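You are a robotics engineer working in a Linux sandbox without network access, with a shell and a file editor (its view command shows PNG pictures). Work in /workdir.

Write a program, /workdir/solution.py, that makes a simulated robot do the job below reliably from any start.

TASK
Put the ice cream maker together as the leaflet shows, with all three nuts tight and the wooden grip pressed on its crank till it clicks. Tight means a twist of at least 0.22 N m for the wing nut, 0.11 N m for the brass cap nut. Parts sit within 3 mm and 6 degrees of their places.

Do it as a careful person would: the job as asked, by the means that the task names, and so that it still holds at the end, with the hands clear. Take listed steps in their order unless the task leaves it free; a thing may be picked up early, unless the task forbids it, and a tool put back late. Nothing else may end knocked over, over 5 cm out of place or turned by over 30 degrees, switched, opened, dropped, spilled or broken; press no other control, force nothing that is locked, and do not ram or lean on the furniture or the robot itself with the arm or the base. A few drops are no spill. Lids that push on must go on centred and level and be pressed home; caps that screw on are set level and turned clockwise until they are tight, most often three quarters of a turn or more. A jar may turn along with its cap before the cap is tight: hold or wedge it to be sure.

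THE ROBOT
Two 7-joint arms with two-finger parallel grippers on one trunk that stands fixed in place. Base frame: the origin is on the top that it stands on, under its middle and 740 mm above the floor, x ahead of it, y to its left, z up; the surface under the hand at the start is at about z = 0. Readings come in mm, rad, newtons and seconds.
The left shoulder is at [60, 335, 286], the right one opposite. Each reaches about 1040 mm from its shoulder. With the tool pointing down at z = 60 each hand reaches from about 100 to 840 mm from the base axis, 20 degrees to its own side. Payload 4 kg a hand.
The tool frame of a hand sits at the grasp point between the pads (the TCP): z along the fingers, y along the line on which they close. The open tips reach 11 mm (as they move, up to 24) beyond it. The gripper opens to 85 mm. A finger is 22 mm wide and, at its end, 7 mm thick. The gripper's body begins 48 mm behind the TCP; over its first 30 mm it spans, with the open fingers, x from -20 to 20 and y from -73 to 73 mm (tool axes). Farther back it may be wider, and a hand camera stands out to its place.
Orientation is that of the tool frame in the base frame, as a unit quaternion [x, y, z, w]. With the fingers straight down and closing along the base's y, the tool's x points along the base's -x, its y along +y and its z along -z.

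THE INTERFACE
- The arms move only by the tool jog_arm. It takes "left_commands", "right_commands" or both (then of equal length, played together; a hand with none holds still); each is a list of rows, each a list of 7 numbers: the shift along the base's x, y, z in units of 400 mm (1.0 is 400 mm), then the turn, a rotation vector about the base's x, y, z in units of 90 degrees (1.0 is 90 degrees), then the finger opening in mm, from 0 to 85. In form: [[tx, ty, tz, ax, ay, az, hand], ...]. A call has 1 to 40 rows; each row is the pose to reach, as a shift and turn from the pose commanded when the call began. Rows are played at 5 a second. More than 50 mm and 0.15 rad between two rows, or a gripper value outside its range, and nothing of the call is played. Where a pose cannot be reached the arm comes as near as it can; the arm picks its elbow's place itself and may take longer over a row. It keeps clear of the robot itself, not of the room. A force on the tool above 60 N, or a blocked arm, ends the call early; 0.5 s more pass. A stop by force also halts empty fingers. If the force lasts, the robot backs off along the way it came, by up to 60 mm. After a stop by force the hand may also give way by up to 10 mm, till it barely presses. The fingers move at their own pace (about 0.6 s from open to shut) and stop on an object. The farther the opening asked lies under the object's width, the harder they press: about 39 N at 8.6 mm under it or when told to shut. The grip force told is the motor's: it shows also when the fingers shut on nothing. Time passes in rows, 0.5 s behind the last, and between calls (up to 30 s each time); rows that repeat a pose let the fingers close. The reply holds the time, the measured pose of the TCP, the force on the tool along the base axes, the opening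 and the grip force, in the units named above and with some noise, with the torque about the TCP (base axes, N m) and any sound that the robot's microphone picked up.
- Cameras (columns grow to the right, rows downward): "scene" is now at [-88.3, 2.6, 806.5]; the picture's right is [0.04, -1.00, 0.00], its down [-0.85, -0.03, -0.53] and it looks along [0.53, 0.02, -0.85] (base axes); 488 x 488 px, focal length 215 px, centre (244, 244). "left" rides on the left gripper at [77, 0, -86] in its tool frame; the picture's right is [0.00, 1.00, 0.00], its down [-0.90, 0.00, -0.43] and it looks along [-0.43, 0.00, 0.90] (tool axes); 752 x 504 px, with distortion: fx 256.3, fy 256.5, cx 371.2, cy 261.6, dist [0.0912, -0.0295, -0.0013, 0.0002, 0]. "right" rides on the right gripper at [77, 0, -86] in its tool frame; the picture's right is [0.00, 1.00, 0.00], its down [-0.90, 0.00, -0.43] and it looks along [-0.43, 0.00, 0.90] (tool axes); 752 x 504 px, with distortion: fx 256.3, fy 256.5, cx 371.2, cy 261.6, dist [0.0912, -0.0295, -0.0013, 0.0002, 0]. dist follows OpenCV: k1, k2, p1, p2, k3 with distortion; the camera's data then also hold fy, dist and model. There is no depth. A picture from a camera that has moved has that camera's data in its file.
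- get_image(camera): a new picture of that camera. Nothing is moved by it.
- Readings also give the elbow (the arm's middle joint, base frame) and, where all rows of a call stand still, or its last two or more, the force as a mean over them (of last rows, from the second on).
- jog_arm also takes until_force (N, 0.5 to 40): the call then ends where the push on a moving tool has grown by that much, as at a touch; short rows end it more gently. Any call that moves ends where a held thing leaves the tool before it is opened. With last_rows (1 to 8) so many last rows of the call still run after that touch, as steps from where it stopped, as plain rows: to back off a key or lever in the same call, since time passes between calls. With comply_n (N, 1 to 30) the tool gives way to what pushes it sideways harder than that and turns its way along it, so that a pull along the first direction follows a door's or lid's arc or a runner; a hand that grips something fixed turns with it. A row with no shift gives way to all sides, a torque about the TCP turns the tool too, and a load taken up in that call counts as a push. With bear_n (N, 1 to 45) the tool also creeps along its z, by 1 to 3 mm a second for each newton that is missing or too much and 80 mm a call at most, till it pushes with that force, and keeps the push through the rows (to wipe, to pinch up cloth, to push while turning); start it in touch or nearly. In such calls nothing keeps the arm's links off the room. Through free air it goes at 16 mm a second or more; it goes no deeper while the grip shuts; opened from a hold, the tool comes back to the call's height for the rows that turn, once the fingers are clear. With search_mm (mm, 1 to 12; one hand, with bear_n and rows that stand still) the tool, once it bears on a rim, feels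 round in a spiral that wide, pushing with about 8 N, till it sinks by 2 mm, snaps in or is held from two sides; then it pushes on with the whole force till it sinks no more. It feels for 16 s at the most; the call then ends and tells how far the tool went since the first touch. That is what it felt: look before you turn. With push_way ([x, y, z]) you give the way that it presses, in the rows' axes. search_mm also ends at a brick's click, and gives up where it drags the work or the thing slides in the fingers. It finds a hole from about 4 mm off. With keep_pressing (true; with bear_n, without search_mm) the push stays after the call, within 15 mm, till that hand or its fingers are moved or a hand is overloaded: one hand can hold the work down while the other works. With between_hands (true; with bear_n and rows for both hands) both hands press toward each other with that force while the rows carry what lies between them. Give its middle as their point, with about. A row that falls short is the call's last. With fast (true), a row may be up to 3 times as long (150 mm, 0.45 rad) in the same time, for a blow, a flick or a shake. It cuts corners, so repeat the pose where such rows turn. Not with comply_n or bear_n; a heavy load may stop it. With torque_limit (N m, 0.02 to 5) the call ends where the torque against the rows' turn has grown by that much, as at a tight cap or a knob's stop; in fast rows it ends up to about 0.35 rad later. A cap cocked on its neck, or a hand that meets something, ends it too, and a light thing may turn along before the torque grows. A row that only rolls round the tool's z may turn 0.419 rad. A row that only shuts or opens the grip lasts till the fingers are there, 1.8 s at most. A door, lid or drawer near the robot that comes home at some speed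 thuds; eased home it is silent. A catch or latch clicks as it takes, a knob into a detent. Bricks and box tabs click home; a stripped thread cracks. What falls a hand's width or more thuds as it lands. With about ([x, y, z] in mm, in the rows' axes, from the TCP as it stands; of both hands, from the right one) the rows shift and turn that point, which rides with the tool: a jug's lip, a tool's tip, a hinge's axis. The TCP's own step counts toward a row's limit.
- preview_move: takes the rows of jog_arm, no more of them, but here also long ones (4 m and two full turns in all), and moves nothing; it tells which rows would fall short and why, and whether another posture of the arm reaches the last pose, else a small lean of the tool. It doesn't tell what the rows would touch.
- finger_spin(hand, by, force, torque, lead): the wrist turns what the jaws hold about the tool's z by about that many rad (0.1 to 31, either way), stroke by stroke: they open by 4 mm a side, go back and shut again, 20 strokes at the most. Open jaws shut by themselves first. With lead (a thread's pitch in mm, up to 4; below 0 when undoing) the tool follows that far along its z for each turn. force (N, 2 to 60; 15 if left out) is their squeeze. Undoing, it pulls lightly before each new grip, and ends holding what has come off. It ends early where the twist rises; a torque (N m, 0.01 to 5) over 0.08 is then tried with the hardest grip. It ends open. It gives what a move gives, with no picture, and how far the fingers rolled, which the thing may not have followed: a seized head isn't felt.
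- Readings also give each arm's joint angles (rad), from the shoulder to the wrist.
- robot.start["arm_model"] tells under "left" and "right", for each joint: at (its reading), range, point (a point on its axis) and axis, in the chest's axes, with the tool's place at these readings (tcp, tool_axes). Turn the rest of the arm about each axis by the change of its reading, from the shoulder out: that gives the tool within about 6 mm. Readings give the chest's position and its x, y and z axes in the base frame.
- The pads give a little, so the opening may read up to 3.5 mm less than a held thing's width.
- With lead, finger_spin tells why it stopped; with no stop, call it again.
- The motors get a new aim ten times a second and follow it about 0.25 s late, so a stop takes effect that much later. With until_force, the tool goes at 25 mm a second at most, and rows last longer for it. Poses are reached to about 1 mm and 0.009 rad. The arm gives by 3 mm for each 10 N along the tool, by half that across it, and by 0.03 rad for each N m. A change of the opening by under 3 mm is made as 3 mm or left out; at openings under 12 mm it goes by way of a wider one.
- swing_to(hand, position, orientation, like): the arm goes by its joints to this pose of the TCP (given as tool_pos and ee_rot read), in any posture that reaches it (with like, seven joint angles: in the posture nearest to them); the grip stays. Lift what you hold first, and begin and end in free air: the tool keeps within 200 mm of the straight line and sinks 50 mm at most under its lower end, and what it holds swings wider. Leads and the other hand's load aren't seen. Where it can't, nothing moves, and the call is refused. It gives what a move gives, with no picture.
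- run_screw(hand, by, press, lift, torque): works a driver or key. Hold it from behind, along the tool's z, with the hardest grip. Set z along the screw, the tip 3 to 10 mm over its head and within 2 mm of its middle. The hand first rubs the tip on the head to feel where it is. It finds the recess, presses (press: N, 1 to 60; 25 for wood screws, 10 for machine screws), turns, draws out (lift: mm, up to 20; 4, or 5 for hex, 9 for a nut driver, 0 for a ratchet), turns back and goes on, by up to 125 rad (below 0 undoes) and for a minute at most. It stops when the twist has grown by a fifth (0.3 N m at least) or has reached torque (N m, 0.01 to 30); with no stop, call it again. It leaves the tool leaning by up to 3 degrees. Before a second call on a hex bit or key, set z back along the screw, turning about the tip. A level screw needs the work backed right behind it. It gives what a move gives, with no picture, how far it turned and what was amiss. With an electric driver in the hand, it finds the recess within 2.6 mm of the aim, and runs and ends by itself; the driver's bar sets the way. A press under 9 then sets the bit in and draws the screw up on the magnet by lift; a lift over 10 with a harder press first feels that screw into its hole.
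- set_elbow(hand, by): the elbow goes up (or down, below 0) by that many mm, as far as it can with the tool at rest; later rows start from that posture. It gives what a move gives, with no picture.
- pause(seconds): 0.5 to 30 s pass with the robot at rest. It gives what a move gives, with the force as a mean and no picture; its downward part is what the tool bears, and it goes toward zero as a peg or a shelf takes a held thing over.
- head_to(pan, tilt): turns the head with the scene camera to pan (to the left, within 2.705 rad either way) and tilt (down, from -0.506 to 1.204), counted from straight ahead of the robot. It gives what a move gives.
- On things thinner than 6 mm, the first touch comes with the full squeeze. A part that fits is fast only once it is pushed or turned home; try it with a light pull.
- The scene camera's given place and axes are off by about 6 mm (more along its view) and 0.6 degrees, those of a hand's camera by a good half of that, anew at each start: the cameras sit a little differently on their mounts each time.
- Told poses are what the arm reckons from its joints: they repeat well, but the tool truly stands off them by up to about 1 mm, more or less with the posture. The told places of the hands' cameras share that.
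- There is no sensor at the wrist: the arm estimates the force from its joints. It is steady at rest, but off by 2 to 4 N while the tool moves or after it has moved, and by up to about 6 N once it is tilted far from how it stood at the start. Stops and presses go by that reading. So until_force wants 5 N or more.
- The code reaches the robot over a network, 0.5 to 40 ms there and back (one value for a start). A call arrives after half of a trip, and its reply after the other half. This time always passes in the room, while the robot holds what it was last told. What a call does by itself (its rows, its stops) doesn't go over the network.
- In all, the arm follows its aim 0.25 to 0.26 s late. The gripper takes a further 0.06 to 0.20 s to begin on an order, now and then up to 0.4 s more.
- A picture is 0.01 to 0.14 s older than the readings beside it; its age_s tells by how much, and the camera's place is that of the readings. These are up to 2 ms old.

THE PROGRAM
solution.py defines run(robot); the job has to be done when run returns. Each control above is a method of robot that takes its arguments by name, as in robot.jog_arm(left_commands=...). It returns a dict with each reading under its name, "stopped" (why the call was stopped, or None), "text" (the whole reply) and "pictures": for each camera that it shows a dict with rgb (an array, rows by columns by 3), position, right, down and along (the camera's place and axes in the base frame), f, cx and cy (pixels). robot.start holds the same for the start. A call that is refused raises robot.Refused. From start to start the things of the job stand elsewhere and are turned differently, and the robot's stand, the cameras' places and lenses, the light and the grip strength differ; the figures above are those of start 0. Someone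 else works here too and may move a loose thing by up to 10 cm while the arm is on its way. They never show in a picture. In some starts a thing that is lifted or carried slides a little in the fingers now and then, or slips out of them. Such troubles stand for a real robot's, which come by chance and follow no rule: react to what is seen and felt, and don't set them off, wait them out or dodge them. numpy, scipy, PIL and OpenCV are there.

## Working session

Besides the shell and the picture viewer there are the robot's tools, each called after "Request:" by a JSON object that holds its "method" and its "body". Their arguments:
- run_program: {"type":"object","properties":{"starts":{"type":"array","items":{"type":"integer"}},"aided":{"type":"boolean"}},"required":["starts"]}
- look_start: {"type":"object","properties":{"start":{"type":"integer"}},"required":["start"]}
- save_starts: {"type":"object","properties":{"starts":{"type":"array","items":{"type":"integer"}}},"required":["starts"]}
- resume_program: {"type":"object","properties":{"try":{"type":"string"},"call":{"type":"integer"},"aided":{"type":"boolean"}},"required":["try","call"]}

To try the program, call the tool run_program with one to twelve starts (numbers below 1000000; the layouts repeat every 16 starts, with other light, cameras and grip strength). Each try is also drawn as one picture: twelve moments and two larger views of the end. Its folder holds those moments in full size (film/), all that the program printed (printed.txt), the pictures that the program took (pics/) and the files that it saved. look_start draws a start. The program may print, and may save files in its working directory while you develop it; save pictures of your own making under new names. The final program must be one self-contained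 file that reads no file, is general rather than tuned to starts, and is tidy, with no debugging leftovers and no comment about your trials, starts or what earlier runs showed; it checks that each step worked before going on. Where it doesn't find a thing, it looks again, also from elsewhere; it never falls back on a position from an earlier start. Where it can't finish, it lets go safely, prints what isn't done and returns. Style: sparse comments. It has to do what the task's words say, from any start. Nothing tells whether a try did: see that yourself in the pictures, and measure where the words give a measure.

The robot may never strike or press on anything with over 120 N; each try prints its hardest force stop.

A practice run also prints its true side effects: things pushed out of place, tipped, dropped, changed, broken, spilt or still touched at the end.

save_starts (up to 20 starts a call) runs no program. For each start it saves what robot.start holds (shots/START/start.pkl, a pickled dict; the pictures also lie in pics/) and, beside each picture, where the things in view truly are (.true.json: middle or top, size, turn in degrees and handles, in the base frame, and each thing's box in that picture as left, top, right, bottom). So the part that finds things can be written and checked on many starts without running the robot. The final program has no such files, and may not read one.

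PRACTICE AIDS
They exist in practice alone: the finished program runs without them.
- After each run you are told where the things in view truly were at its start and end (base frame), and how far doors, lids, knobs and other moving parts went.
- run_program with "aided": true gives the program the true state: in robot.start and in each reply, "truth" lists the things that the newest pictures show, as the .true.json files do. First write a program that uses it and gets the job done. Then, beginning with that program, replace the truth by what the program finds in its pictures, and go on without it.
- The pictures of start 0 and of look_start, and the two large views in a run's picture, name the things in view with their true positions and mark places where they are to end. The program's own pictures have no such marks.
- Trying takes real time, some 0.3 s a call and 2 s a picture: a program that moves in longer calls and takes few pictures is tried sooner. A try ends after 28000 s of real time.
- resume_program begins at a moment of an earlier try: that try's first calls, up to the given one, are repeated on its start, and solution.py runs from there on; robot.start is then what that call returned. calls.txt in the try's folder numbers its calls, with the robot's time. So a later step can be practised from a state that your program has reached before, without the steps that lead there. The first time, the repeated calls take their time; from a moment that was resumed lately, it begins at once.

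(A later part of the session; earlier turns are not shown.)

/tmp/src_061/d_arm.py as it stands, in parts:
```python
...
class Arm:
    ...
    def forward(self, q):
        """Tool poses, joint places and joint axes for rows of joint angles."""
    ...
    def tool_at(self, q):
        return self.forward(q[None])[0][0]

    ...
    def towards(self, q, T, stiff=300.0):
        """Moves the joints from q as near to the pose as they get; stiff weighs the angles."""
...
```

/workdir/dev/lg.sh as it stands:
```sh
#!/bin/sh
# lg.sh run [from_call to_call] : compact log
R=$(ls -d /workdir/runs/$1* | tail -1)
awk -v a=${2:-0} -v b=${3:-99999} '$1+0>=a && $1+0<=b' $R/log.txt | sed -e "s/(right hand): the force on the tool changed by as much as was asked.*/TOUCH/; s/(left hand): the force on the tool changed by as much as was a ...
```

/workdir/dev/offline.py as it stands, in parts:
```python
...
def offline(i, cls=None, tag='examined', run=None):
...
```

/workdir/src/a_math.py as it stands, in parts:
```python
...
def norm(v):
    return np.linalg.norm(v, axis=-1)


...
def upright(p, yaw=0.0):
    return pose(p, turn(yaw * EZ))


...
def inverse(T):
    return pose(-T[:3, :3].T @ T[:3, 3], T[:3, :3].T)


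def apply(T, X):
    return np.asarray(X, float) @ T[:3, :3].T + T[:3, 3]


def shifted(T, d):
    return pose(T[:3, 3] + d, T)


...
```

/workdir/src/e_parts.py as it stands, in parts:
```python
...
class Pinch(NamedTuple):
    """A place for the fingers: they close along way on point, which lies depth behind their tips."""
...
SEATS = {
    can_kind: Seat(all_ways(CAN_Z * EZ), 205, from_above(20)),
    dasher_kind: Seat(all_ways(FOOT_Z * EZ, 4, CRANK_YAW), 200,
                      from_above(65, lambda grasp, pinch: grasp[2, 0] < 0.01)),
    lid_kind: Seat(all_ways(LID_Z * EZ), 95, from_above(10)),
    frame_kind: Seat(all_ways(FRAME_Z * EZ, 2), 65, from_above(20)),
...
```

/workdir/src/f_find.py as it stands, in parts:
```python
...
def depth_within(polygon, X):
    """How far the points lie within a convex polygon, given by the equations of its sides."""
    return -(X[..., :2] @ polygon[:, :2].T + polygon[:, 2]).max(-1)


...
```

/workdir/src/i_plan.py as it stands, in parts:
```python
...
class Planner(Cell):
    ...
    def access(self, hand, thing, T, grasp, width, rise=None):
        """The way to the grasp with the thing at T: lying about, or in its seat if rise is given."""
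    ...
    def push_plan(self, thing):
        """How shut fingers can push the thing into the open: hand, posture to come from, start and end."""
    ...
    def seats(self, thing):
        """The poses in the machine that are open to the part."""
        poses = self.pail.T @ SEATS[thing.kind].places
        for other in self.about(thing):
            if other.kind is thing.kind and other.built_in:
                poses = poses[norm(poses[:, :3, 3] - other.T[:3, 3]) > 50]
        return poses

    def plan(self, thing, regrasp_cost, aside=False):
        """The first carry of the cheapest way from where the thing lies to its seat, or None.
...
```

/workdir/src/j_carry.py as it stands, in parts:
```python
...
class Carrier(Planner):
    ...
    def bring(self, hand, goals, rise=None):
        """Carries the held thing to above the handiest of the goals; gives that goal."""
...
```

```bash
cd /workdir && X='xxxx' W=200 sh dev/lg.sh 063_start226 75 175; cat dev/job.py; cat dev/mk.py | head -120
```

```text
 79 228s study dasher -> [1] [223.3 348. 40.3] z[-0.913 0.402 -0.066] yaw -117.7 like 0.77 
 82 231s study dasher -> [2] [223.4 348.4 40.9] z[-0.915 0.397 -0.071] yaw -117.7 like 0.77 0.67 
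 82 231s plan dasher -> [5] left cost 7.9 lean 45/31 pinch [ 0. 0. 167.] w10 at [ 0. -0. 11.9] final 
 88 245s close_in dasher -> True low 0.3 
 89 248s jog_arm l uf8 [64.5, 422.8, 37.8] F [1.3, -0.1, -2.6] Mz 0.14 w 29.6 
 93 251s check_hold -> . dasher pinch at [ 0.4 -0.1 15.3] axis [-0.848 0.004 -0.53 ] w 9.6 sup 0.92 
 93 251s pick dasher -> True 
100 269s check_hold -> . dasher pinch at [ 0.9 -0.2 15.3] axis [-0.847 0.001 -0.532] w 9.6 sup 0.87 
100 269s find_pail TROUBLE the pail is not where it was
100 269s !!!!! TROUBLE the pail is not where it was
103 272s check_hold -> . dasher pinch at [ 1. -0.2 15.3] axis [-0.847 0.001 -0.532] w 9.6 sup 0.85 
107 281s check_hold -> . dasher pinch at [-0.1 -0.3 15.8] axis [-0.848 0.001 -0.529] w 9.6 sup 0.93 
109 286s jog_arm l uf8 [266.8, 255.3, 58.1] F [0.2, 0.6, -3.3] Mz 0.08 w 9.6 
110 288s jog_arm l uf6 [266.2, 254.3, 48.0] F [0.5, 0.3, -3.7] Mz 0.17 w 9.6 
112 292s free -> None (2.5s)
112 292s free -> None 
118 313s study pail -> [1] [381.4 -28.3 0.1] z[-0. 0.001 1. ] yaw -45.0 like 0.89 
121 324s study pail -> [2] [381.4 -28.8 0.1] z[-0.001 -0. 1. ] yaw -45.2 like 0.88 0.82 
121 324s locate pail -> True [381.1 -29.8 0.1] z[0. 0.002 1. ] yaw -45.1 sup 0.95 like 0.84 
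121 324s find_pail -> None [381.1 -29.8 0.1] z[0. 0.002 1. ] yaw -45.1 
126 347s study dasher -> [1] [ 99.9 199.5 41. ] z[ 0.967 0.254 -0. ] yaw 104.7 like 0.71 
129 351s study dasher -> [2] [ 99.8 199.5 41.1] z[ 0.967 0.255 -0. ] yaw 104.8 like 0.70 0.84 
129 351s plan dasher -> [5] left cost 3.7 lean 30/-0 pinch [ 0. 0. 167.] w10 at [ 0. 0. 11.9] final 
136 366s close_in dasher -> True low -0.3 
137 369s jog_arm l uf8 [268.1, 243.4, 51.1] F [0.4, -0.7, -0.4] Mz 0.21 w 30.4 
141 373s check_hold -> . dasher pinch at [ 1. -0.2 12.2] axis [-0.861 -0.001 -0.509] w 10.0 sup 0.91 
141 373s pick dasher -> True 
147 385s check_hold -> . dasher pinch at [ 1.6 -0.2 12.3] axis [-0.86 0. -0.51] w 10.0 sup 0.87 
147 385s locate pail -> True [385.1 -30. 0. ] z[ 0.001 -0. 1. ] yaw -45.1 sup 0.91 like 0.83 
147 385s find_pail -> None [385.1 -30. 0. ] z[ 0.001 -0. 1. ] yaw -45.1 
147 385s locate can -> True [383.1 -29.9 16. ] z[ 0. -0.001 1. ] yaw -179.8 sup 0.89 like 0.71 
149 391s jog_arm l {'until_force': 10} [373.6, -29.7, 339.2] F [1.0, 0.6, -2.1] Mz 0.06 w 10.0 
151 395s jog_arm l uf7 [373.1, -29.9, 306.1] F [0.5, 1.1, -1.9] Mz -0.17 w 10.0 
151 395s feed -> [383.1 -30. 19.5] z[ 0.001 -0. 1. ] yaw 44.9 held at [382.9 -29.4 131.5] z[-0. -0.004 1. ] yaw 45.1 
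152 396s jog_arm l {'until_force': 10} [373.2, -29.8, 309.4] F [1.0, 1.3, -2.8] Mz -0.15 w 10.0 
154 402s jog_arm l uf7 [374.2, -29.2, 211.7] F [0.9, 1.9, -2.9] Mz 0.0 w 10.0 
154 402s feed -> [383.1 -30. 19.5] z[ 0.001 -0. 1. ] yaw 44.9 held at [384.3 -28.9 37.1] z[-0.002 -0.004 1. ] yaw 44.7 
155 403s jog_arm l {'until_force': 10} [373.3, -30.7, 212.2] F [0.7, 1.7, -3.2] Mz -0.14 w 10.0 
159 409s jog_arm l uf7 [373.7, -30.0, 194.8] F [0.4, 1.0, -1.5] Mz 0.05 w 10.0 row 15 TOUCH
159 409s feed -> [383.1 -30. 19.5] z[ 0.001 -0. 1. ] yaw 44.9 held at [382.7 -30. 20.1] z[ 0.004 -0.002 1. ] yaw 45.2 
163 413s locate dasher -> True [379. -29.8 19.5] z[ 0.068 -0.013 0.998] yaw 44.9 sup 0.76 like 0.61 
163 413s STATE s2 call 163
163 413s ===== 3 pressing the lid on
169 424s study lid -> [1] [ 564.6 -183. 8. ] yaw -7.5 like 0.89 
174 434s study lid -> [2] [ 564.5 -183.1 8. ] yaw -7.5 like 0.90 0.87 
174 434s plan lid -> [5] right cost 0.6 lean 0/0 pinch [ 0. 0. 19.] w29 at [ 0. 0. 17.6] final (2.2s)

def _located(r, c, t, v, *a):
    if t.T is not None: snap(v, [(t.kind.shape, t.T)], 'loc_' + t.kind.name); return fmt(t.T) + ' sup %.2f like %.2f' % (support(t.kind.shape, t.T, [v], c.occluders(t)), likeness(t.kind, t.T, [v], c.occluders(t)))
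watch(Fitter, 'locate', _located)
watch(Fitter, 'find_pail', lambda r, c, v: (snap(v, [(PAIL, c.pail.T)], 'pail'), fmt(c.pail.T))[1])
watch(globals(), 'pin_top', lambda r, v, p, radius, w: (snap(v, [(Shape([lathe((radius + 1.5, -0.1), (radius + 1.5, 0))]), pose(r))], 'pin'), '%s from %s eye %s' % (r, r - p, v.eye - r))[1])
watch(Fitter, 'feed', lambda r, c, h, *a: 'held at ' + fmt(h.part))
watch(Job, 'free')
watch(Fitter, 'bracing', lambda r, c: '%s %s' % (r[0].side, r[1] / DEG))
def truths(*names):
    if 'truth' in PX.start:
        log('   TRUTH', [(t['name'].split()[-1], *t['centre'], t.get('yaw'), t.get('tilt')) for t in PX.get_image(camera='scene')['truth'] if t['centre'][2] > 60 and 'leaflet' not in t['name'] and 'toaster' not in t['name']])
def yaws(tag):
    if 'truth' in PX.start:
        seen = {t['name'].split()[-2]+t['name'].split()[-1] if ' ' in t['name'] else t['name']: (t['yaw'], t['tilt']) for cam in ('scene', 'left', 'right') for t in PX.get_image(camera=cam)['truth'] if t['name'] in ('dasher', 'crank arm', 'brass cap nut', 'cross frame')}
        log('   YAWS', tag, seen)
watch(Fitter, "screw", lambda r, c, h, n, **k: yaws('screwed') if n is c.cap else '')
watch(Fitter, 'locate_crank', lambda r, c, v: yaws('before'))
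def run(robot):
    c = make(Job, robot); first = 0 if TAG0 is None else 1 + int(TAG0[1:]) if TAG0[0] == 's' and TAG0[1:].isdigit() else 1
    if TAG0 in ('survey', 'examined') and c.pail.T[1, 1] < 0: c.pail.T = c.pail.T @ upright(0, np.pi)
    steps = c.steps(); manage = c.manage
    def managed(name, step):
        k = [s[0] for s in steps].index(name); log('=====', k, name)
        def logged():
            try: step()
            except Trouble as e: log('!!!!! TROUBLE', e); raise
            except Exception: log('!!!!! CRASH', traceback.format_exc()[-900:]); raise
        r = manage(name, logged); truths(); k == 8 and yaws('after'); save_state(c, 's%d' % k)
        return r
    c.manage = managed; c.steps = lambda: steps[first:globals().get('LAST', 10) + 1]
    try: c.assemble()
    except Exception: log(traceback.format_exc()[-900:]); print(traceback.format_exc()[-300:])
    import resource; log('END cpu %.0f mem %.0f' % (time.process_time(), resource.getrusage(resource.RUSAGE_SELF).ru_maxrss / 1024))
"""mk.py [-r run tag] files... : builds a dev solution.py (src + harness + files)"""
import sys, glob, base64, pickle, py_compile
a = sys.argv[1:]; head = 'STATE, CALL0 = None, 0\n'
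if a and a[0] == '-r':
    b = open(f'/workdir/runs/{a[1]}/state_{a[2]}.pkl', 'rb').read(); n = pickle.loads(b)['call']
    head = f'STATE, CALL0 = {base64.b64encode(b)!r}, {n}\nTAG0 = {a[2]!r}\n'; print('resume', a[1], 'call', n); a = a[3:]
else: head += 'TAG0 = None\n'
s = ''.join(open(f).read() for f in sorted(glob.glob('/workdir/src/*.py'))) + '\n' + head + ''.join(open(f).read() for f in ['/workdir/dev/harness.py', *a])
open('/workdir/solution.py', 'w').write(s); py_compile.compile('/workdir/solution.py', doraise=True)
```

```bash
cd /workdir && X='xxxx' W=200 sh dev/lg.sh 063_start226 174 200; sed -n 175,195p runs/063_start226/calls.txt | cut -c1-330; ls runs/063_start226/ | grep -E '^v0?(9|10)[0-9]' ; cat dev/harness.py
```

```text
174 434s study lid -> [2] [ 564.5 -183.1 8. ] yaw -7.5 like 0.90 0.87 
174 434s plan lid -> [5] right cost 0.6 lean 0/0 pinch [ 0. 0. 19.] w29 at [ 0. 0. 17.6] final (2.2s)
186 465s close_in lid -> True low 0.4 
187 468s jog_arm r uf8 [563.0, -184.1, 44.7] F [-0.1, 0.1, -0.2] Mz 0.1 w 48.8 
191 472s check_hold -> . lid pinch at [ 0.2 -0.2 17.2] axis [ 0.018 0.002 -1. ] w 27.6 sup 0.90 
191 472s pick lid -> True 
192 474s REFUSED swing_to it found no way there; nothing moved
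193 482s REFUSED swing_to it found no way there; nothing moved
194 486s SWING [0.672, 0.506, 0.0, 0.454, 0.0, 1.991, 1.646] [0.73, 0.43, 0.0, 0.44, -0.02, 1.99, 2.4] [430. 10. 570.]
195 489s swing_to r {} [466.7, -5.3, 530.0] F [0.7, -1.9, 0.2] Mz 0.17 w 0.0 stopped (right hand): the held thing left the tool; the commanded pose is now the measured one {'heard': 'thud'}
195 489s !!!!! TROUBLE the right arm did not get there (stopped (right hand): the held thing left the tool; the commanded pose is now the measured one)
195 489s free -> None 
196 490s jog_arm r {} [466.5, -5.6, 540.9] F [-0.3, -1.4, -0.2] Mz 0.05 w 0.0 {'right hand out of reach, approached as far as the arm can': 'row 4 (row 4: joint 6 at its end (1 is at the shoulder); sh
198 491s check_hold TROUBLE the lid slipped out of the fingers
198 491s free TROUBLE the lid slipped out of the fingers
198 491s free -> None 
175 438.0 s jog_arm
176 440.6 s swing_to
177 443.1 s swing_to
178 444.6 s jog_arm
179 460.6 s swing_to
180 461.3 s jog_arm
181 461.3 s get_image
182 462.4 s jog_arm
183 463.3 s jog_arm
184 464.3 s jog_arm
185 465.0 s jog_arm
186 465.0 s get_image
187 467.9 s jog_arm
188 469.6 s jog_arm
189 471.3 s jog_arm
190 472.1 s jog_arm
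191 472.1 s get_image
192 474.5 s jog_arm
193 482.3 s swing_to
194 486.5 s swing_to
195 488.9 s swing_to
v093_hold_dasher.jpg
v093_hold_dasher.pkl
v100_hold_dasher.jpg
v100_hold_dasher.pkl
v103_hold_dasher.jpg
v103_hold_dasher.pkl
v107_hold_dasher.jpg
v107_hold_dasher.pkl


# ================= dev harness
import base64, pickle, time, traceback
np.set_printoptions(precision=1, suppress=True, linewidth=220)
LOG = open('log.txt', 'w')
class Proxy:
    def __init__(s, robot): s.r, s.start, s.Refused, s.n, s.t = robot, robot.start, robot.Refused, CALL0, 0
    def __getattr__(s, name):
        def call(**kw):
            try: o = getattr(s.r, name)(**kw)
            except s.Refused as e: log('REFUSED', name, e); raise
            if name == 'swing_to' and (o['stopped'] or np.abs(np.array(kw['like']) - o[kw['hand'] + '_joint angles']).max() > 0.3): log('SWING', o[kw['hand'] + '_joint angles'], np.round(kw['like'], 2).tolist(), np.round(kw['position']))
            s.n += 1; s.t = o.get('time', s.t)
            extra = {k: v for k, v in o.items() if not any(x in k for x in ('tool_pos', 'ee_rot', 'wrist_force', '_moment', '_width', 'grasp_force', 'joint', 'elbow', 'chest', 'head', 'truth', 'pictures', 'text', 'time', 'stopped', 'mean force', 'taken', 'stops so far'))}
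            if name not in ('get_image', 'preview_move') and (extra or o['stopped'] or len(kw) > 1 and name == 'jog_arm'):
                h = kw.get('hand') or ('left' if 'left_commands' in kw else 'right')
                log('    ', name, h[0], {k: v for k, v in kw.items() if 'commands' not in k and k not in ('position', 'orientation', 'like', 'hand')}, o[h + '_tool_pos'], 'F', o[h + '_wrist_force'], 'Mz', o[h + '_moment'][2], 'w', o[h + '_width'], np.array(o[h + '_joint angles']) if name == 'finger_spin' else '', (o['stopped'] or '').replace('stopped in ', '').replace('the commanded pose now lies on the row', '')[:110], extra or '')
            return o
        return call
def log(*a):
    print('%3d %4.0fs' % (PX.n, PX.t), *a, file=LOG, flush=True)
def fmt(x):
    if isinstance(x, Thing): return x.kind.name
    if isinstance(x, Kind): return x.name
    if isinstance(x, Hand): return x.side
    if isinstance(x, np.ndarray) and x.shape == (4, 4): return '%s z%s yaw %.1f' % (x[:3, 3], np.array2string(x[:3, 2], precision=3), heading(x[:3, 0]) / DEG)
    if isinstance(x, (float, np.floating)): return '%.2f' % x
    if isinstance(x, (list, tuple)): return '(' + ', '.join(fmt(y) for y in x) + ')' if len(x) < 3 and not any(isinstance(y, View) for y in x) else '[%d]' % len(x)
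    if isinstance(x, (bool, np.bool_, int, str)) or x is None: return str(x)
    return '.'
def watch(owner, name, after=None):
    f = owner[name] if isinstance(owner, dict) else getattr(owner, name)
    def g(*a, **k):
        t = time.process_time()
        try: r = f(*a, **k)
        except Trouble as e: log(name, 'TROUBLE', e); raise
        t = time.process_time() - t
        log(name, *[fmt(x) for x in a if isinstance(x, (Thing, Kind))], '->', fmt(r), after(r, *a) or '' if after else '', '(%.1fs)' % t if t > 1.5 else '')
        return r
    if isinstance(owner, dict): owner[name] = g
    else: setattr(owner, name, g)
def snap(view, items, name):
    c = view.project(apply(items[0][1], items[0][0].middle)); half = int(np.clip(view.f[0] * norm(items[0][0].points - items[0][0].middle).max() / norm(apply(items[0][1], items[0][0].middle) - view.eye) * 1.3 + 25, 60, 300)); s = 260 / half
    M = np.array([[s, 0, 260 - s * c[0]], [0, s, 260 - s * c[1]]]); im = cv2.warpAffine(view.rgb[..., ::-1], M, (520, 520), flags=cv2.INTER_CUBIC)
    for k, (shape, T) in enumerate(items):
        for u in view.contour(shape, T, step=max(1, 7 / s))[1] @ M[:, :2].T + M[:, 2]:
            cv2.circle(im, tuple((u * 16).astype(int).tolist()), 16, [(255, 255, 0), (255, 0, 255), (0, 255, 255)][k % 3], -1, cv2.LINE_AA, 4)
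    cv2.imwrite('v%03d_%s.jpg' % (PX.n, name.replace(' ', '')), im)
    pickle.dump((view.picture, view.camera, view.tool, view.tint, [T for _, T in items], getattr(view, 'width', 85)), open('v%03d_%s.pkl' % (PX.n, name.replace(' ', '')), 'wb'))
TRUE = {'pail': 'ice cream pail', 'can': 'cream can', 'dasher': 'dasher', 'lid': 'can lid', 'frame': 'cross frame', 'crank': 'crank arm', 'cap nut': 'brass cap nut', 'grip': 'crank grip', 'wing nut': 'wing nut'}
def truth(name, cam='scene'):
    if 'truth' in PX.start:
        log('   TRUTH', name, [(t['centre'], t['yaw'], t['tilt'], t['foot_top_z']) for t in PX.get_image(camera=cam)['truth'] if t['name'] == TRUE[name]])
def save_state(job, tag):
    state = dict(things=[(t.T, t.built_in) for t in job.things], table=job.table, hands=[(h.told_mount, h.mount, h.tint, h.opening, None if h.held is None else job.things.index(h.held), h.hold, getattr(h, 'pinch', None) and tuple(h.pinch)) for h in job.hands], start={k: START[k] for k in ('arm_model', 'chest position', 'pictures')}, call=PX.n)
    state['start']['pictures'] = {k: {a: b for a, b in v.items() if a != 'rgb'} for k, v in state['start']['pictures'].items()}
    pickle.dump(state, open('state_%s.pkl' % tag, 'wb')); log('STATE', tag, 'call', PX.n)
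def make(cls, robot):
    global PX, START
    PX = Proxy(robot); START = PX.start
    if STATE is None: return cls(PX)
    state = pickle.loads(base64.b64decode(STATE)); START = PX.start = {**PX.start, **state['start']}
    for k in HANDS: START['pictures'][k]['rgb'] = np.zeros((504, 752, 3), np.uint8)
    job = cls(PX); job.table, job.calibrated = state['table'], True
    for t, x in zip(job.things, state['things']): t.T, t.built_in = x
    for h, x in zip(job.hands, state['hands']):
        h.told_mount, h.mount, h.tint, h.opening, k, h.hold, p = x; h.held = None if k is None else job.things[k]; h.release_opening = p[2] + 20 if p else 85; h.pinch = p and Pinch(*p)
    return job

def _studied(r, c, t, views):
    if t.T is not None: snap(views[-1], [(t.kind.shape, t.T)], t.kind.name); return fmt(t.T) + ' like ' + ' '.join('%.2f' % likeness(t.kind, t.T, [v], c.occluders(t)) for v in views[-3:])
watch(Cell, 'study', _studied)
watch(Cell, 'survey')
watch(Hand, 'route', None) if 0 else None
def _held(r, c, h):
    snap(r, [(h.held.kind.shape, r.tool @ h.hold)], 'hold_' + h.held.kind.name)
    return '%s pinch at %s axis %s w %.1f sup %.2f' % (h.held.kind.name, apply(h.hold, h.pinch.point), np.array2string(h.hold[:3, 2], precision=3), h.width, support(h.held.kind.shape, r.tool @ h.hold, [r]))
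watch(Carrier, 'check_hold', _held)
def _planned(p, c, t, *a, **k):
    if p is None: return 'BLOCKED'
    A = t.T @ p.grasp
    return '%s cost %.1f lean %.0f/%.0f pinch %s w%.0f at %s %s' % (p.hand.side, p.cost, between(A[:3, 2], -EZ) / DEG, np.arcsin(A[2, 1]) / DEG, p.pinch.point, p.pinch.width, apply(inverse(p.grasp), p.pinch.point), 'final' if p.goals is None else fmt(p.goals[0]))
watch(Planner, 'plan', _planned)
watch(Carrier, 'pick')
watch(Carrier, 'close_in', lambda r, c, h, t, v: 'low %.1f' % (t.kind.lowest(t.T) - c.floors(t.middle[None])[0]))
watch(Planner, 'push_plan', lambda r, c, t: r and '%s from %s by %s lean %.0f' % (r[0].side, r[2][:3, 3], (r[3] - r[2])[:3, 3], lean_of(r[2])))
def lean_of(G): return between(G[:3, 2], -EZ) / DEG
def around(T): return np.array([T @ upright(0, a) for a in np.arange(24) * 15 * DEG])
def pic(h, name, items=None):
    v = h.look()
    if items: snap(v, items, name)
    else: cv2.imwrite('v%03d_%s.jpg' % (PX.n, name), v.rgb[..., ::-1])
    return v
```

```bash
cd /workdir && grep -n "SEATS" -A14 src/e_parts.py | head -60; cat dev/tplan.py; cat dev/both.sh; cat dev/lib.py
```

```text
247:SEATS = {
248-    can_kind: Seat(all_ways(CAN_Z * EZ), 205, from_above(20)),
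249-    dasher_kind: Seat(all_ways(FOOT_Z * EZ, 4, CRANK_YAW), 200,
250-                      from_above(65, lambda grasp, pinch: grasp[2, 0] < 0.01)),
251-    lid_kind: Seat(all_ways(LID_Z * EZ), 95, from_above(10)),
252-    frame_kind: Seat(all_ways(FRAME_Z * EZ, 2), 65, from_above(20)),
253-    wing_kind: Seat(np.concatenate([all_ways([x, 0, THREADS[wing_kind].start]) for x in (STUD_X, -STUD_X)]), 35,
254-                    from_above(1, lambda grasp, pinch: pinch.way[1] == 1)),
255-    crank_kind: Seat(all_ways(CRANK_Z * EZ, 1, CRANK_YAW), 45, from_above(1, lambda grasp, pinch: pinch.point[0] == 0)),
256-    cap_kind: Seat(all_ways(THREADS[cap_kind].start * EZ), 35, from_above(1)),
257-    grip_kind: Seat(all_ways([0, PIN_X, CRANK_Z + PIN_FOOT]), 50, from_above(1, lambda grasp, pinch: pinch.point[2] > 30)),
258-}
exec(open('/workdir/dev/offline.py').read())
def lean_of(G): return between(G[:3, 2], -EZ) / DEG
only = os.environ.get('ONLY', '')
for i in map(int, sys.argv[1:]):
    c = offline(i, Job); out = []
    for t, T in zip(c.things, pickle.load(open('/workdir/dev/settled%d.pkl' % (i > 23), 'rb'))[i]): t.T = T
    if c.pail.T[1, 1] < 0: c.pail.T = c.pail.T @ upright(0, np.pi)
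    for t in (c.can, c.dasher, c.lid, c.frame, *c.wing_nuts, c.crank, c.cap, c.grip):
        t0 = time.time(); txt = ''
        try:
            for n in range(5 if only in t.kind.name else 0):
                p = c.plan(t, 3 + n / 2)
                if p is None:
                    r = c.push_plan(t)
                    if r is None: raise Trouble('')
                    txt += 'PUSH%s l%.0f z%.0f ' % ((r[3] - r[2])[:2, 3].round(), lean_of(r[2]), r[2][2, 3]); t.T = shifted(t.T, (r[3] - r[2])[:3, 3] * 0.9); continue
                A = t.T @ p.grasp
                txt += '%s%.0f/%.0f@%.0f(%.1f)' % (p.hand.side[0], lean_of(A), abs(np.arcsin(A[2, 1])) / DEG, p.pinch.point[2], p.cost)
                if p.goals is None: txt += ' final lean %.0f' % lean_of(p.grasp); break
                t.T = p.goals[0]; txt += '>%s%.0f ' % ('S' if t.T[2, 2] > .9 else 'L', lean_of(t.T @ p.grasp))
        except Trouble as e: txt += ' FAIL'
        if txt: out.append('%s %s%s' % (t.kind.name[:2], txt, ' %.0fs' % (time.time() - t0) if time.time() - t0 > 15 else ''))
        t.T = c.seats(t)[0]; t.built_in = True
    print(i % 16, '|'.join(out), flush=True)
cd /workdir; export OMP_NUM_THREADS=1 OPENBLAS_NUM_THREADS=1; (python3 $1 16 17 18 19 20 21 22 23 > /tmp/a.txt 2>&1 & python3 $1 24 25 26 27 28 29 30 31 > /tmp/b.txt 2>&1; wait); cat /tmp/a.txt /tmp/b.txt
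import glob, pickle, json, sys, os, time
for _f in sorted(glob.glob(os.environ.get('SRC', '/workdir/src') + '/*.py')):
    exec(compile(open(_f).read(), _f, 'exec'))
sys.path.insert(0, '/workdir/dev')
from mont import mont
np.set_printoptions(precision=2, suppress=True, linewidth=200)

def draw(view, items, crop=None, s=3, others=(), half=None, raw=False):
    if crop is None and half:
        c = view.project(apply(items[0][1], (items[0][0].points.max(0)+items[0][0].points.min(0))/2)); crop = [int(c[0]-half), int(c[1]-half), int(c[0]+half), int(c[1]+half)]
    if crop is None: crop = [0, 0, *view.size]
    M = np.array([[s, 0, -s*crop[0]+(s-1)/2], [0, s, -s*crop[1]+(s-1)/2]], float)
    im = cv2.warpAffine(view.rgb[..., ::-1], M, (int(s*(crop[2]-crop[0])), int(s*(crop[3]-crop[1]))), flags=cv2.INTER_CUBIC)
    if raw: return im
    for k, (shape, T) in enumerate(items):
        X, uv, n = view.contour(shape, T, others, step=max(1.0, 5/s))
        for u in uv @ M[:, :2].T + M[:, 2]:
            cv2.circle(im, tuple((u*16).astype(int).tolist()), 14, [(255,255,0),(255,0,255),(0,255,255),(0,0,255)][k%4], -1, cv2.LINE_AA, 4)
    return im

_m = {}
def loadv(run, name, hand=None):
    z = pickle.load(open(f'/workdir/runs/{run}/{name}.pkl', 'rb')); p = z['pic']; r = z['read']
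    cam = told_camera(p)
    h = hand or min(HANDS, key=lambda h: norm(cam[:3, 3] - r[h + '_tool_pos']))
    if (run, h) not in _m:
        vs = []
        for f in sorted(glob.glob(f'/workdir/runs/{run}/pics/*_{h}.png'))[:5]:
            q = json.load(open(f[:-3] + 'json')); q['rgb'] = cv2.imread(f)[..., ::-1].copy(); vs.append(View(q, np.eye(4)))
        _m[run, h] = finger_mount(vs)
    tool = cam @ inverse(pose([76.8, 0, -86.5 if h == 'left' else -86.95], axes([-0.4305, 0, 0.9025], EY)))
    return View(p, tool @ _m[run, h], tool, r[h + '_width'])
def free(T0): return near(T0, 30, 1)
def flat(T): return np.r_[T[:2, 2] / 0.002]
def each_solid(shape, T, views, its=(4, 3, 2, 1.5, 1.5)):
    """Fit shift and scale per solid to check dimensions."""
    for i, so in enumerate(shape.solids):
        c = (so.max(0) + so.min(0)) / 2; x = np.r_[0, 0, 0, 0, 0, 0.]; half = (so.max(0) - so.min(0)) / 2
        rest = [(Shape([s for j, s in enumerate(shape.solids) if j != i]), T)] if len(shape.solids) > 1 else []
        for reach in its:
            sh = Shape([c + x[:3] + (so - c) * (1 + x[3:] / half)]); seen = []
            for v in views:
                X, uv, n = v.contour(sh, T, rest, step=1.5)
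                if len(X) < 3: continue
                s = np.arange(-reach, reach + .01, .125); e = v.edge(uv[:, None] + s[:, None] * n[:, None], n[:, None]); k = e.argmax(1)
                ok = (k > 0) & (k < len(s) - 1) & (e.max(1) > 0.015)
                seen.append((v, ((apply(inverse(T), X) - c - x[:3]) / (1 + x[3:] / half))[ok], (uv + s[k][:, None] * n)[ok], n[ok]))
            x = least_squares(lambda x: np.concatenate([np.sum((v.project(apply(T, c + x[:3] + X * (1 + x[3:] / half))) - uv) * n, 1) for v, X, uv, n in seen] + [x * .1]), x, loss='cauchy', f_scale=.5).x
            x[3:] = np.maximum(x[3:], -0.8 * half)
        print(i, 'lo', c + x[:3] - half - x[3:], 'hi', c + x[:3] + half + x[3:], ' was', c - half, c + half)

def circle(T, views, r, z, at=(0, 0), others=(), its=(5, 3, 2, 1.5), tag='', fixz=False):
    x = np.array([at[0], at[1], z, r], float); a = np.arange(90) * 4 * DEG; u = np.c_[np.cos(a), np.sin(a), 0 * a]
    for reach in its:
        seen = []
        for v in views:
            X = apply(T, x[:3] + x[3] * u); uv = v.project(X); n = unit(np.roll(uv, 1, 0) - np.roll(uv, -1, 0))[:, ::-1] * [1, -1]
            s = np.arange(-reach, reach + .01, .125); e = v.edge(uv[:, None] + s[:, None] * n[:, None], n[:, None]); k = e.argmax(1)
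            ok = (k > 0) & (k < len(s) - 1) & (e.max(1) > 0.012) & v.shows(X, others)
            seen.append((v, u[ok], (uv + s[k][:, None] * n)[ok], n[ok]))
        o = least_squares(lambda x: np.concatenate([np.sum((v.project(apply(T, x[:3] + x[3] * u)) - uv) * n, 1) for v, u, uv, n in seen] + [[(x[2] - z) * (100 if fixz else .1)]]), x, loss='cauchy', f_scale=.5); x = o.x
    print(tag, 'circle xy', x[:2], 'z %.1f r %.2f' % (x[2], x[3]), 'n', len(o.fun), 'med %.2f' % np.median(np.abs(o.fun)))

def survey(i):
    """views (hand views..., scene last), truth dict of layout"""
    f = glob.glob(f'/workdir/runs/01[12]_start{i}/survey.pkl')[0]; z = pickle.load(open(f, 'rb')); st = z['start']
    views = []
    for h in HANDS:
        tool = pose(st[h + '_tool_pos'], Rotation.from_quat(st[h + '_ee_rot']).as_matrix())
        told = inverse(tool) @ told_camera(st['pictures'][h])
        pics = [st['pictures'][h]] + [p for s, p, r in z['pics'] if s == h]
        m = finger_mount([View(p, np.eye(4)) for p in pics])
        for p in pics:
            T = told_camera(p) @ inverse(told); views.append(View(p, T @ m, T, 85.0))
    p = z['scene']['pictures']['scene']; views.append(View(p, told_camera(p)))
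    return views, truth_of(i)
def truth_of(i):
    out = {}
    for f in glob.glob(f'/workdir/shots/*/pics/*.true.json'):
        if int(f.split('/')[3]) % 16 == i % 16:
            for t in json.load(open(f))['things']:
                L = out.setdefault(t['name'], [])
                if not any(norm(np.array(t['centre']) - u['centre']) < 6 for u in L): L.append(t)
    return out
_S = {}
def sv(i):
    if not _S: _S.update(pickle.load(open('/tmp/surveys.pkl', 'rb')))
    return [View(p, c, t) for p, c, t in _S[i][0]], _S[i][1]
def ortho(v, T, z, hx, hy, s=2):
    X = apply(T, grid(np.arange(-hx, hx, 1 / s), np.arange(-hy, hy, 1 / s), [z])); uv = v.project(X).astype(np.float32).reshape(int(2 * hx * s), -1, 2)
    im = cv2.remap(v.rgb[..., ::-1].copy(), uv, None, cv2.INTER_CUBIC)
    for x in range(-hx, hx, 20):
        for y in range(-hy, hy, 20): cv2.circle(im, (int((y + hy) * s), int((x + hx) * s)), 3 if x * y == 0 else 1, (255, 0, 0), -1)
    return im
```

```bash
cd /workdir && cat src/h_cell.py
```

```text
# ---------------------------------------------------------------- keeping track of things

SURVEY = {"right": [(400, -200, 0.3, -10), (610, -220, 0.6, -3)],
          "left": [(560, 80, 0.7, -10), (330, 150, 0.7, -10), (220, 120, 3.0, -10)]}
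UNSEEN = Shape([box(-200, 1100, -900, 900, 0, 270)])
SEEN, PLAIN = 0.5, 0.72


class Thing:
    """T is its pose while it lies about or sits in the machine, and None while it is held or lost."""

    def __init__(self, kind):
        self.kind, self.T, self.built_in = kind, None, False
        self.failed_grasps, self.false_places = [], []

    @property
    def middle(self):
        return apply(self.T, self.kind.shape.middle)


class Cell:
    """The robot and what it knows of the table."""

    def __init__(self, robot):
        self.robot, self.reply, self.sounds = robot, robot.start, ""
        self.hands = [Hand(self, side) for side in HANDS]
        self.table, self.calibrated = None, False
        self.survey_turns = itertools.cycle((0, 1.3, -0.6, 0.6, -1.3))
        self.things = [Thing(kind) for kind in (
            pail_kind, leaflet_kind, can_kind, lid_kind, frame_kind, *board_kinds, crank_kind, dasher_kind,
            cap_kind, grip_kind, wing_kind, wing_kind)]
        (self.pail, self.leaflet, self.can, self.lid, self.frame, *self.boards, self.crank, self.dasher,
         self.cap, self.grip) = self.things[:-2]
        self.wing_nuts = self.things[-2:]

    def about(self, *without):
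        return [t for t in self.things if t.T is not None and t not in without]

    def obstacles(self, *without):
        found = [(t.kind.bulk, t.T) for t in self.about(*without)] + [(STAND, np.eye(4)), (KEEP_OUT, np.eye(4))]
        return found + [(UNSEEN, np.eye(4))] * (self.pail.T is None or self.leaflet.T is None)

    def occluders(self, *without):
        found = [(t.kind.bulk, t.T) for t in self.about(*without, *self.boards)]
        return found + [(h.held.kind.shape, h.part) for h in self.hands if h.held not in (None, *without)]

    def shift(self, thing, T):
        """Notes a new pose; what is built in goes along with the pail."""
        if thing.T is not None:
            T = thing.kind.twin(T, thing.T)
            for part in self.about() if thing is self.pail else ():
                if part.built_in:
                    part.T = T @ inverse(thing.T) @ part.T
        thing.T = T

    def seek(self, thing, views, around=None):
        """Searches the views for the thing, all over the table or near a place."""
        kind = thing.kind
        step = 8 if kind.radius > 150 else 4 if around is None or kind.radius > 45 else 2.5
        low, high = (-60, -800), (980, 620)
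        if around is not None:
            low, high = around[:2] - 130 - kind.radius, around[:2] + 130 + kind.radius
        inside = [t for t in self.things if t.built_in and thing is self.pail]
        known = [(Shape(t.kind.shape.solids[1:]) if t in self.boards and thing not in self.boards else t.kind.shape, t.T)
                 for t in self.about(thing, *inside)]
        others = self.occluders(thing, *inside)
        scan = Scan(views, low, high, step, known, self.table)
        for place in thing.false_places if around is None else ():
            scan.allowed &= (norm((scan.places - place)[:, :2]) > 35).reshape(scan.size)
        score, T = search(kind, scan, others, wide=around is None)
        if thing.T is not None:
            same = fitted(kind, thing.T, best_views(kind, thing.T, views, others), others)
            score, T = same if same[0] + 0.15 * (around is None) > score else (score, T)
        if score < 0.45 and (score < 0.3 or support(kind.shape, T, views, others) < 0.65):
            return 0.0
        self.shift(thing, T)
        return score

    def seek_boards(self, views):
        """The boards differ only in their rests: the better match of the two is taken first."""
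        found = []
        for board in self.boards:
            found.append((self.seek(board, views), board.T))
            board.T = None
        first = int(found[1][0] > found[0][0])
        self.boards[first].T = found[first][1]
        self.seek(self.boards[1 - first], views)

    def overview(self, turn_by):
        """Pictures of the whole table from both hands and from the head."""
        views = []
        for hand in self.hands[::-1]:
            hand.other.park()
            hand.jaws(85)
            own = []
            for x, y, yaw, lean in SURVEY[hand.side]:
                if any(hand.reach(tool_down([x, y, z], yaw + turn_by, lean * DEG)) for z in (335, 365)):
                    own.append(hand.look())
            hand.park()
            own.append(hand.look())
            views += own if self.calibrated else hand.calibrate(own)
        self.calibrated = True
        self.reply = self.robot.head_to(pan=0.0, tilt=1.05)
        picture = self.robot.get_image(camera="scene")["pictures"]["scene"]
        robot = [(STAND, np.eye(4))] + [hand.as_obstacle() for hand in self.hands]
        scene = View(picture, told_camera(picture), robot=robot)
        scene.tint = table_tint([scene])
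        return views, scene

    def survey(self, wanted):
        """Finds all that lies about, and looks again from elsewhere while a wanted thing is missing."""
        for turn_by in itertools.islice(self.survey_turns, 3):
            views, scene = self.overview(turn_by)
            if self.table is None:
                self.table = find_table([*views, scene])
            for thing in self.things:
                if thing.T is not None and not thing.built_in and not self.follow(thing, views):
                    self.seek(thing, views)
                elif thing in self.boards and all(board.T is None for board in self.boards):
                    self.seek_boards([*views, scene])
                elif thing.T is None:
                    self.seek(thing, [*views, scene] if thing.kind.radius > 150 else views)
            missing = [t for t in wanted if t.T is None]
            if not missing:
                return views
            missing[0].false_places.clear()
        raise Lost(f"the {missing[0].kind.name} is not to be found")

    def follow(self, thing, views):
        """Corrects the thing's pose if the views show it about where it was."""
        kind = thing.kind
        others = self.occluders(thing)
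        views = best_views(kind, thing.T, views, others)
        if not views:
            return False
        T = slide(kind.shape, thing.T, views, spread(8, 1.5), others)[1]
        score, T = max((fitted(kind, start, views, others) for start in (thing.T, T)), key=lambda fit: fit[0])
        if score > SEEN:
            self.shift(thing, T)
            return True
        return False

    def floors(self, X, inset=0.0):
        """The height of the table, board or rest under each point."""
        heights = np.zeros(len(X))
        for board in set(self.about()) & set(self.boards):
            local = apply(inverse(board.T), X)[:, :2]
            for low, high in board.kind.shape.bounds[1:]:
                over = np.all((local > low[:2] + inset) & (local < high[:2] - inset), 1)
                heights = np.maximum(heights, over * high[2])
        return heights

    def settle(self, thing, views):
        """Refits the thing as it would rest on what is under it."""
        kind, T, others = thing.kind, thing.T, self.occluders(thing)
        rests = [(T[:3, :3] @ kind.likes(rest, T[2, :3]), 0.025 * rank)
                 for rank, some in enumerate(kind.rests) for rest in some]
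        starts = [(turned(T, unit(np.cross(rest, EZ)) * between(rest, EZ), thing.middle), handicap)
                  for rest, handicap in rests if between(rest, EZ) < 600 * DEG / kind.radius]
        sight = thing.middle - views[-1].eye
        fits = [(0.0, T)]
        for (start, handicap), floor in itertools.product(
                [*starts, (T, 0.03 if kind.radius > 18 else 0.1)], np.unique(self.floors(apply(T, kind.skin)))):
            drop = floor - kind.lowest(start)
            if abs(drop) < 9:
                fit = pinpoint(kind, shifted(start, sight * drop / sight[2]), views, others)
                fit = up(fit, floor - kind.lowest(fit))
                X = apply(fit, kind.skin)
                sunk = np.max(self.floors(X, 4) - X[:, 2]) > 2.5
                fits.append((likeness(kind, fit, views, others) - handicap - 0.15 * sunk, fit))
        self.shift(thing, max(fits, key=lambda fit: fit[0])[1])

    def notice(self, view, *without):
        """Catches up with loose things that are in plain view and no longer where they were."""
        for thing in self.about(*without, self.leaflet, *self.boards):
            if thing.built_in or norm(thing.middle - view.eye) > 400:
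                continue
            others = self.occluders(thing)
            plain = view.shows(apply(thing.T, thing.kind.skin[::4]), others).mean() > 0.75
            if plain and likeness(thing.kind, thing.T, [view], others) < 0.2 and not self.follow(thing, [view]):
                self.seek(thing, [view], thing.middle)

    def viewpoints(self, thing):
        """Poses from which a hand camera sees the thing, with their hands, the best first."""
        X = apply(thing.T, thing.kind.skin[::len(thing.kind.skin) // 30])
        distance = 140 + 1.3 * thing.kind.radius
        options = []
        empty = [hand for hand in self.hands if hand.held is None]
        for hand, yaw, lean, far in itertools.product(empty, np.arange(12) * 30 * DEG, (-10, 10, 30), (1, 1.5)):
            T = tool_down(0, yaw, lean * DEG)
            camera = T @ hand.mount
            T = shifted(T, thing.middle - apply(camera, far * distance * unit([0, -0.18, 1])))
            cost = hand.arm.postures(T, np.array([-0.5, 0, 0.5]))[1]
            if len(cost):
                eye = apply(T, hand.mount[:3, 3])
                hidden = np.any([shape.hides(apply(inverse(U), X), apply(inverse(U), eye))
                                 for shape, U in [(STAND, np.eye(4)), *self.occluders(thing)]], 0).mean()
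                options.append((cost[0] + 6 * hidden + 2 * far + gap(T, hand.tool)[0] / 600, hand, T))
        return [option[1:] for option in sorted(options, key=lambda option: option[0])]

    def look_at(self, thing, views=()):
        """A close view of the thing from a direction that the given views do not have."""
        for hand, T in self.viewpoints(thing):
            sight = thing.middle - apply(T, hand.mount[:3, 3])
            if all(between(sight, thing.middle - v.eye) > 25 * DEG for v in views):
                if is_clear(*carried(hand_balls(84) + [0, 0, 0, 12], T), self.obstacles()):
                    hand.other.park()
                    if hand.reach(T):
                        hand.jaws(85)
                        return hand.look()
        if len(views) > 1:
            return self.look_at(thing, views[1:])
        raise Trouble(f"no place from which to see the {thing.kind.name}")

    def study(self, thing, views):
        """Takes the thing's pose from the newest close views; gives those that still hold."""
        kind, newest = thing.kind, views[-1:]
        self.notice(newest[0], thing)
        for some in (views[-3:], newest):
            if (self.follow(thing, some) if kind.radius > 45 else self.seek(thing, some, thing.middle)):
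                self.settle(thing, some)
                if support(kind.shape, thing.T, newest, self.occluders(thing)) > SEEN:
                    return some
        if not self.seek(thing, newest, thing.middle):
            return []
        self.settle(thing, newest)
        return newest

    def examine(self, thing):
        """Looks closely from two sides; gives the views."""
        views, taken = [], []
        for _ in range(6):
            if thing.T is None:
                self.survey([thing])
            taken.append(self.look_at(thing, taken[-3:]))
            views = self.study(thing, views + taken[-1:])
            if len(views) > 1:
                return views
            if not views and thing is not self.pail:
                thing.false_places.append(thing.middle)
                thing.T = None
            elif not views:
                self.survey([thing])
        raise Lost(f"the {thing.kind.name} is not to be made out")
```

```bash
cd /workdir && cp -r src dev/src_063 && cat > dev/troute.py <<'E'
exec(open('/workdir/dev/offline.py').read())
def put(c, h, q, w):
    T = h.arm.tool_at(q); c.reply.update({h.side + '_tool_pos': T[:3, 3], h.side + '_ee_rot': Rotation.from_matrix(T[:3, :3]).as_quat(), h.side + '_joint angles': q, h.side + '_width': w})
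for i in map(int, sys.argv[1:]):
    c = offline(i, Job); out = []; c.reply = dict(c.reply)
    for t, T in zip(c.things, pickle.load(open('/workdir/dev/settled%d.pkl' % (i > 23), 'rb'))[i]): t.T = T
    if c.pail.T[1, 1] < 0: c.pail.T = c.pail.T @ upright(0, np.pi)
    for t in (c.can, c.dasher, c.lid, c.frame, *c.wing_nuts, c.crank, c.cap, c.grip):
        f = '/tmp/plan_%d_%d.pkl' % (i, c.things.index(t))
        if not os.path.exists(f):
            r = None
            for n in range(5):
                p = c.plan(t, 3 + n / 2)
                if p is None:
                    r = c.push_plan(t)
                    if r is None: break
                    t.T = shifted(t.T, (r[3] - r[2])[:3, 3] * 0.9); r = None; continue
                if p.goals is None: r = (c.hands.index(p.hand), p.grasp, tuple(p.pinch), t.T, c.access(p.hand, t, t.T, p.grasp, p.pinch.width).above); break
                t.T = p.goals[0]
            pickle.dump(r, open(f, 'wb'))
        r = pickle.load(open(f, 'rb'))
        if r:
            h = c.hands[r[0]]; put(c, h, r[4], r[2][2]); h.held, h.hold, h.pinch = t, inverse(r[1]), Pinch(*r[2]); t.T = None
            legs = []
            h.move = lambda T, *a, **k: (legs.append(('m', [T])), put(c, h, h.arm.towards(h.q, T), h.width))
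            h.swing = lambda q: (legs.append(('s', h.arm.forward(np.linspace(h.q, q, 12))[0])), put(c, h, q, h.width))
            t0 = time.time(); A = h.tool
            try:
                c.bring(h, c.seats(t), SEATS[t.kind].rise)
                P = np.concatenate([[A @ h.hold]] + [np.array(x) @ h.hold for _, x in legs]); X = np.array([apply(T, t.kind.shape.middle) for T in P])
                out.append('%s %s +%.0f d%.0f L%.0f%s' % (t.kind.name[:2], ''.join(k for k, _ in legs), X[:, 2].max() - X[-1, 2], depth_within(c.table, X).min() - min(depth_within(c.table, X[:1]).min(), 0), norm(np.diff(X, axis=0)).sum(), ' %.0fs' % (time.time() - t0) if time.time() - t0 > 3 else ''))
            except Trouble as e: out.append(t.kind.name[:2] + ' ' + str(e))
            h.held = None; put(c, h, h.home, 85)
        t.T = c.seats(t)[0]; t.built_in = True
    print(i % 16, '|'.join(out), flush=True)
E
time sh dev/both.sh dev/troute.py
```

```text
0 ca msm +182 d238 L728|da msm +110 d114 L625|li msm +180 d284 L660|fr msm +110 d211 L617|wi sm +50 d134 L495|wi msm +110 d110 L655|cr msm +110 d200 L524|ca msm +180 d64 L679|gr sm +50 d141 L419
1 ca msm +110 d296 L553|da msm +277 d106 L1078|li msm +180 d283 L661|fr sm +50 d186 L508|wi msm +110 d199 L663|wi msm +110 d230 L476|cr msm +110 d185 L565|ca msm +110 d91 L553|gr sm +50 d179 L427
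2 ca msm +191 d236 L704|da msm +110 d25 L1025|li msm +285 d229 L866|fr sm +50 d187 L505|wi msm +180 d219 L787|wi msm +110 d233 L474|cr msm +110 d176 L529|ca msm +180 d75 L686|gr sm +50 d185 L421
3 ca msm +110 d258 L561|da msm +60 d-53 L993|li msm +180 d263 L674|fr msm +110 d191 L685|wi sm +50 d74 L419|wi sm +50 d127 L747|cr msm +110 d172 L535|ca msm +255 d83 L844|gr msm +110 d176 L543
4 ca msm +110 d205 L718|da msm +110 d249 L764|li msm +180 d284 L678|fr msm +110 d160 L686|wi msm +110 d222 L540|wi sm +50 d293 L469|cr msm +110 d178 L603|ca msm +110 d119 L569|gr msm +110 d224 L619
5 ca msm +194 d213 L721|da msm +180 d54 L1131|li msm +180 d261 L656|fr msm +50 d142 L569|wi sm +50 d148 L472|wi msm +110 d232 L474|cr msm +110 d173 L522|ca msm +180 d93 L654|gr sm +50 d179 L430
6 ca msm +110 d284 L546|da msm +180 d219 L784|li msm +180 d265 L658|fr sm +50 d186 L503|wi msm +110 d195 L673|wi msm +110 d233 L478|cr msm +110 d175 L528|ca sm +50 d133 L611|gr sm +50 d185 L421
7 ca msm +182 d250 L700|da msm +180 d269 L791|li msm +180 d269 L684|fr sm +50 d170 L527|wi msm +180 d222 L772|wi msm +180 d244 L853|cr sm +50 d144 L446|ca msm +50 d110 L551|gr msm +110 d235 L638
8 ca msm +183 d270 L674|da msm +180 d237 L832|li msm +180 d290 L656|fr sm +50 d143 L526|wi msm +110 d225 L653|wi msm +110 d253 L473|cr msm +110 d175 L528|ca msm +180 d84 L664|gr msm +110 d240 L635
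9 ca msm +185 d254 L693|da msm +270 d195 L996|li msm +180 d294 L662|fr sm +50 d187 L506|wi msm +110 d212 L667|wi msm +110 d222 L485|cr msm +110 d162 L529|ca msm +180 d130 L650|gr msm +110 d240 L635
10 ca msm +115 d289 L653|da msm +109 d130 L639|li msm +180 d260 L663|fr sm +50 d172 L533|wi sm +50 d156 L492|wi msm +180 d85 L650|cr sm +50 d174 L417|ca msm +185 d69 L694|gr sm +50 d175 L453
11 ca msm +50 d95 L479|da msm +110 d85 L793|li msm +280 d222 L860|fr msm +50 d193 L573|wi sm +50 d148 L507|wi msm +110 d106 L613|cr msm +180 d193 L666|ca sm +50 d29 L526|gr sm +50 d175 L438
12 ca msm +110 d246 L520|da msm +110 d-39 L788|li msm +110 d241 L532|fr msm +180 d173 L731|wi msm +180 d139 L679|wi msm +110 d229 L549|cr msm +180 d173 L665|ca msm +110 d95 L523|gr msm +180 d223 L832
13 ca msm +183 d251 L707|da msm +110 d-12 L937|li msm +180 d257 L661|fr sm +50 d183 L511|wi msm +110 d217 L675|wi msm +110 d257 L484|cr msm +110 d149 L538|ca msm +110 d123 L528|gr msm +110 d240 L641
14 ca msm +191 d235 L707|da msm +182 d137 L781|li msm +180 d266 L659|fr msm +110 d187 L620|wi msm +110 d212 L667|wi msm +110 d253 L473|cr msm +110 d218 L599|ca msm +110 d137 L716|gr msm +110 d213 L568
15 ca msm +111 d310 L580|da msm +110 d264 L670|li msm +180 d265 L681|fr sm +50 d142 L556|wi msm +180 d223 L801|wi msm +110 d259 L478|cr sm +50 d137 L455|ca msm +110 d102 L532|gr sm +50 d183 L440
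real	1m31.218s
user	2m50.637s
sys	0m3.534s
```

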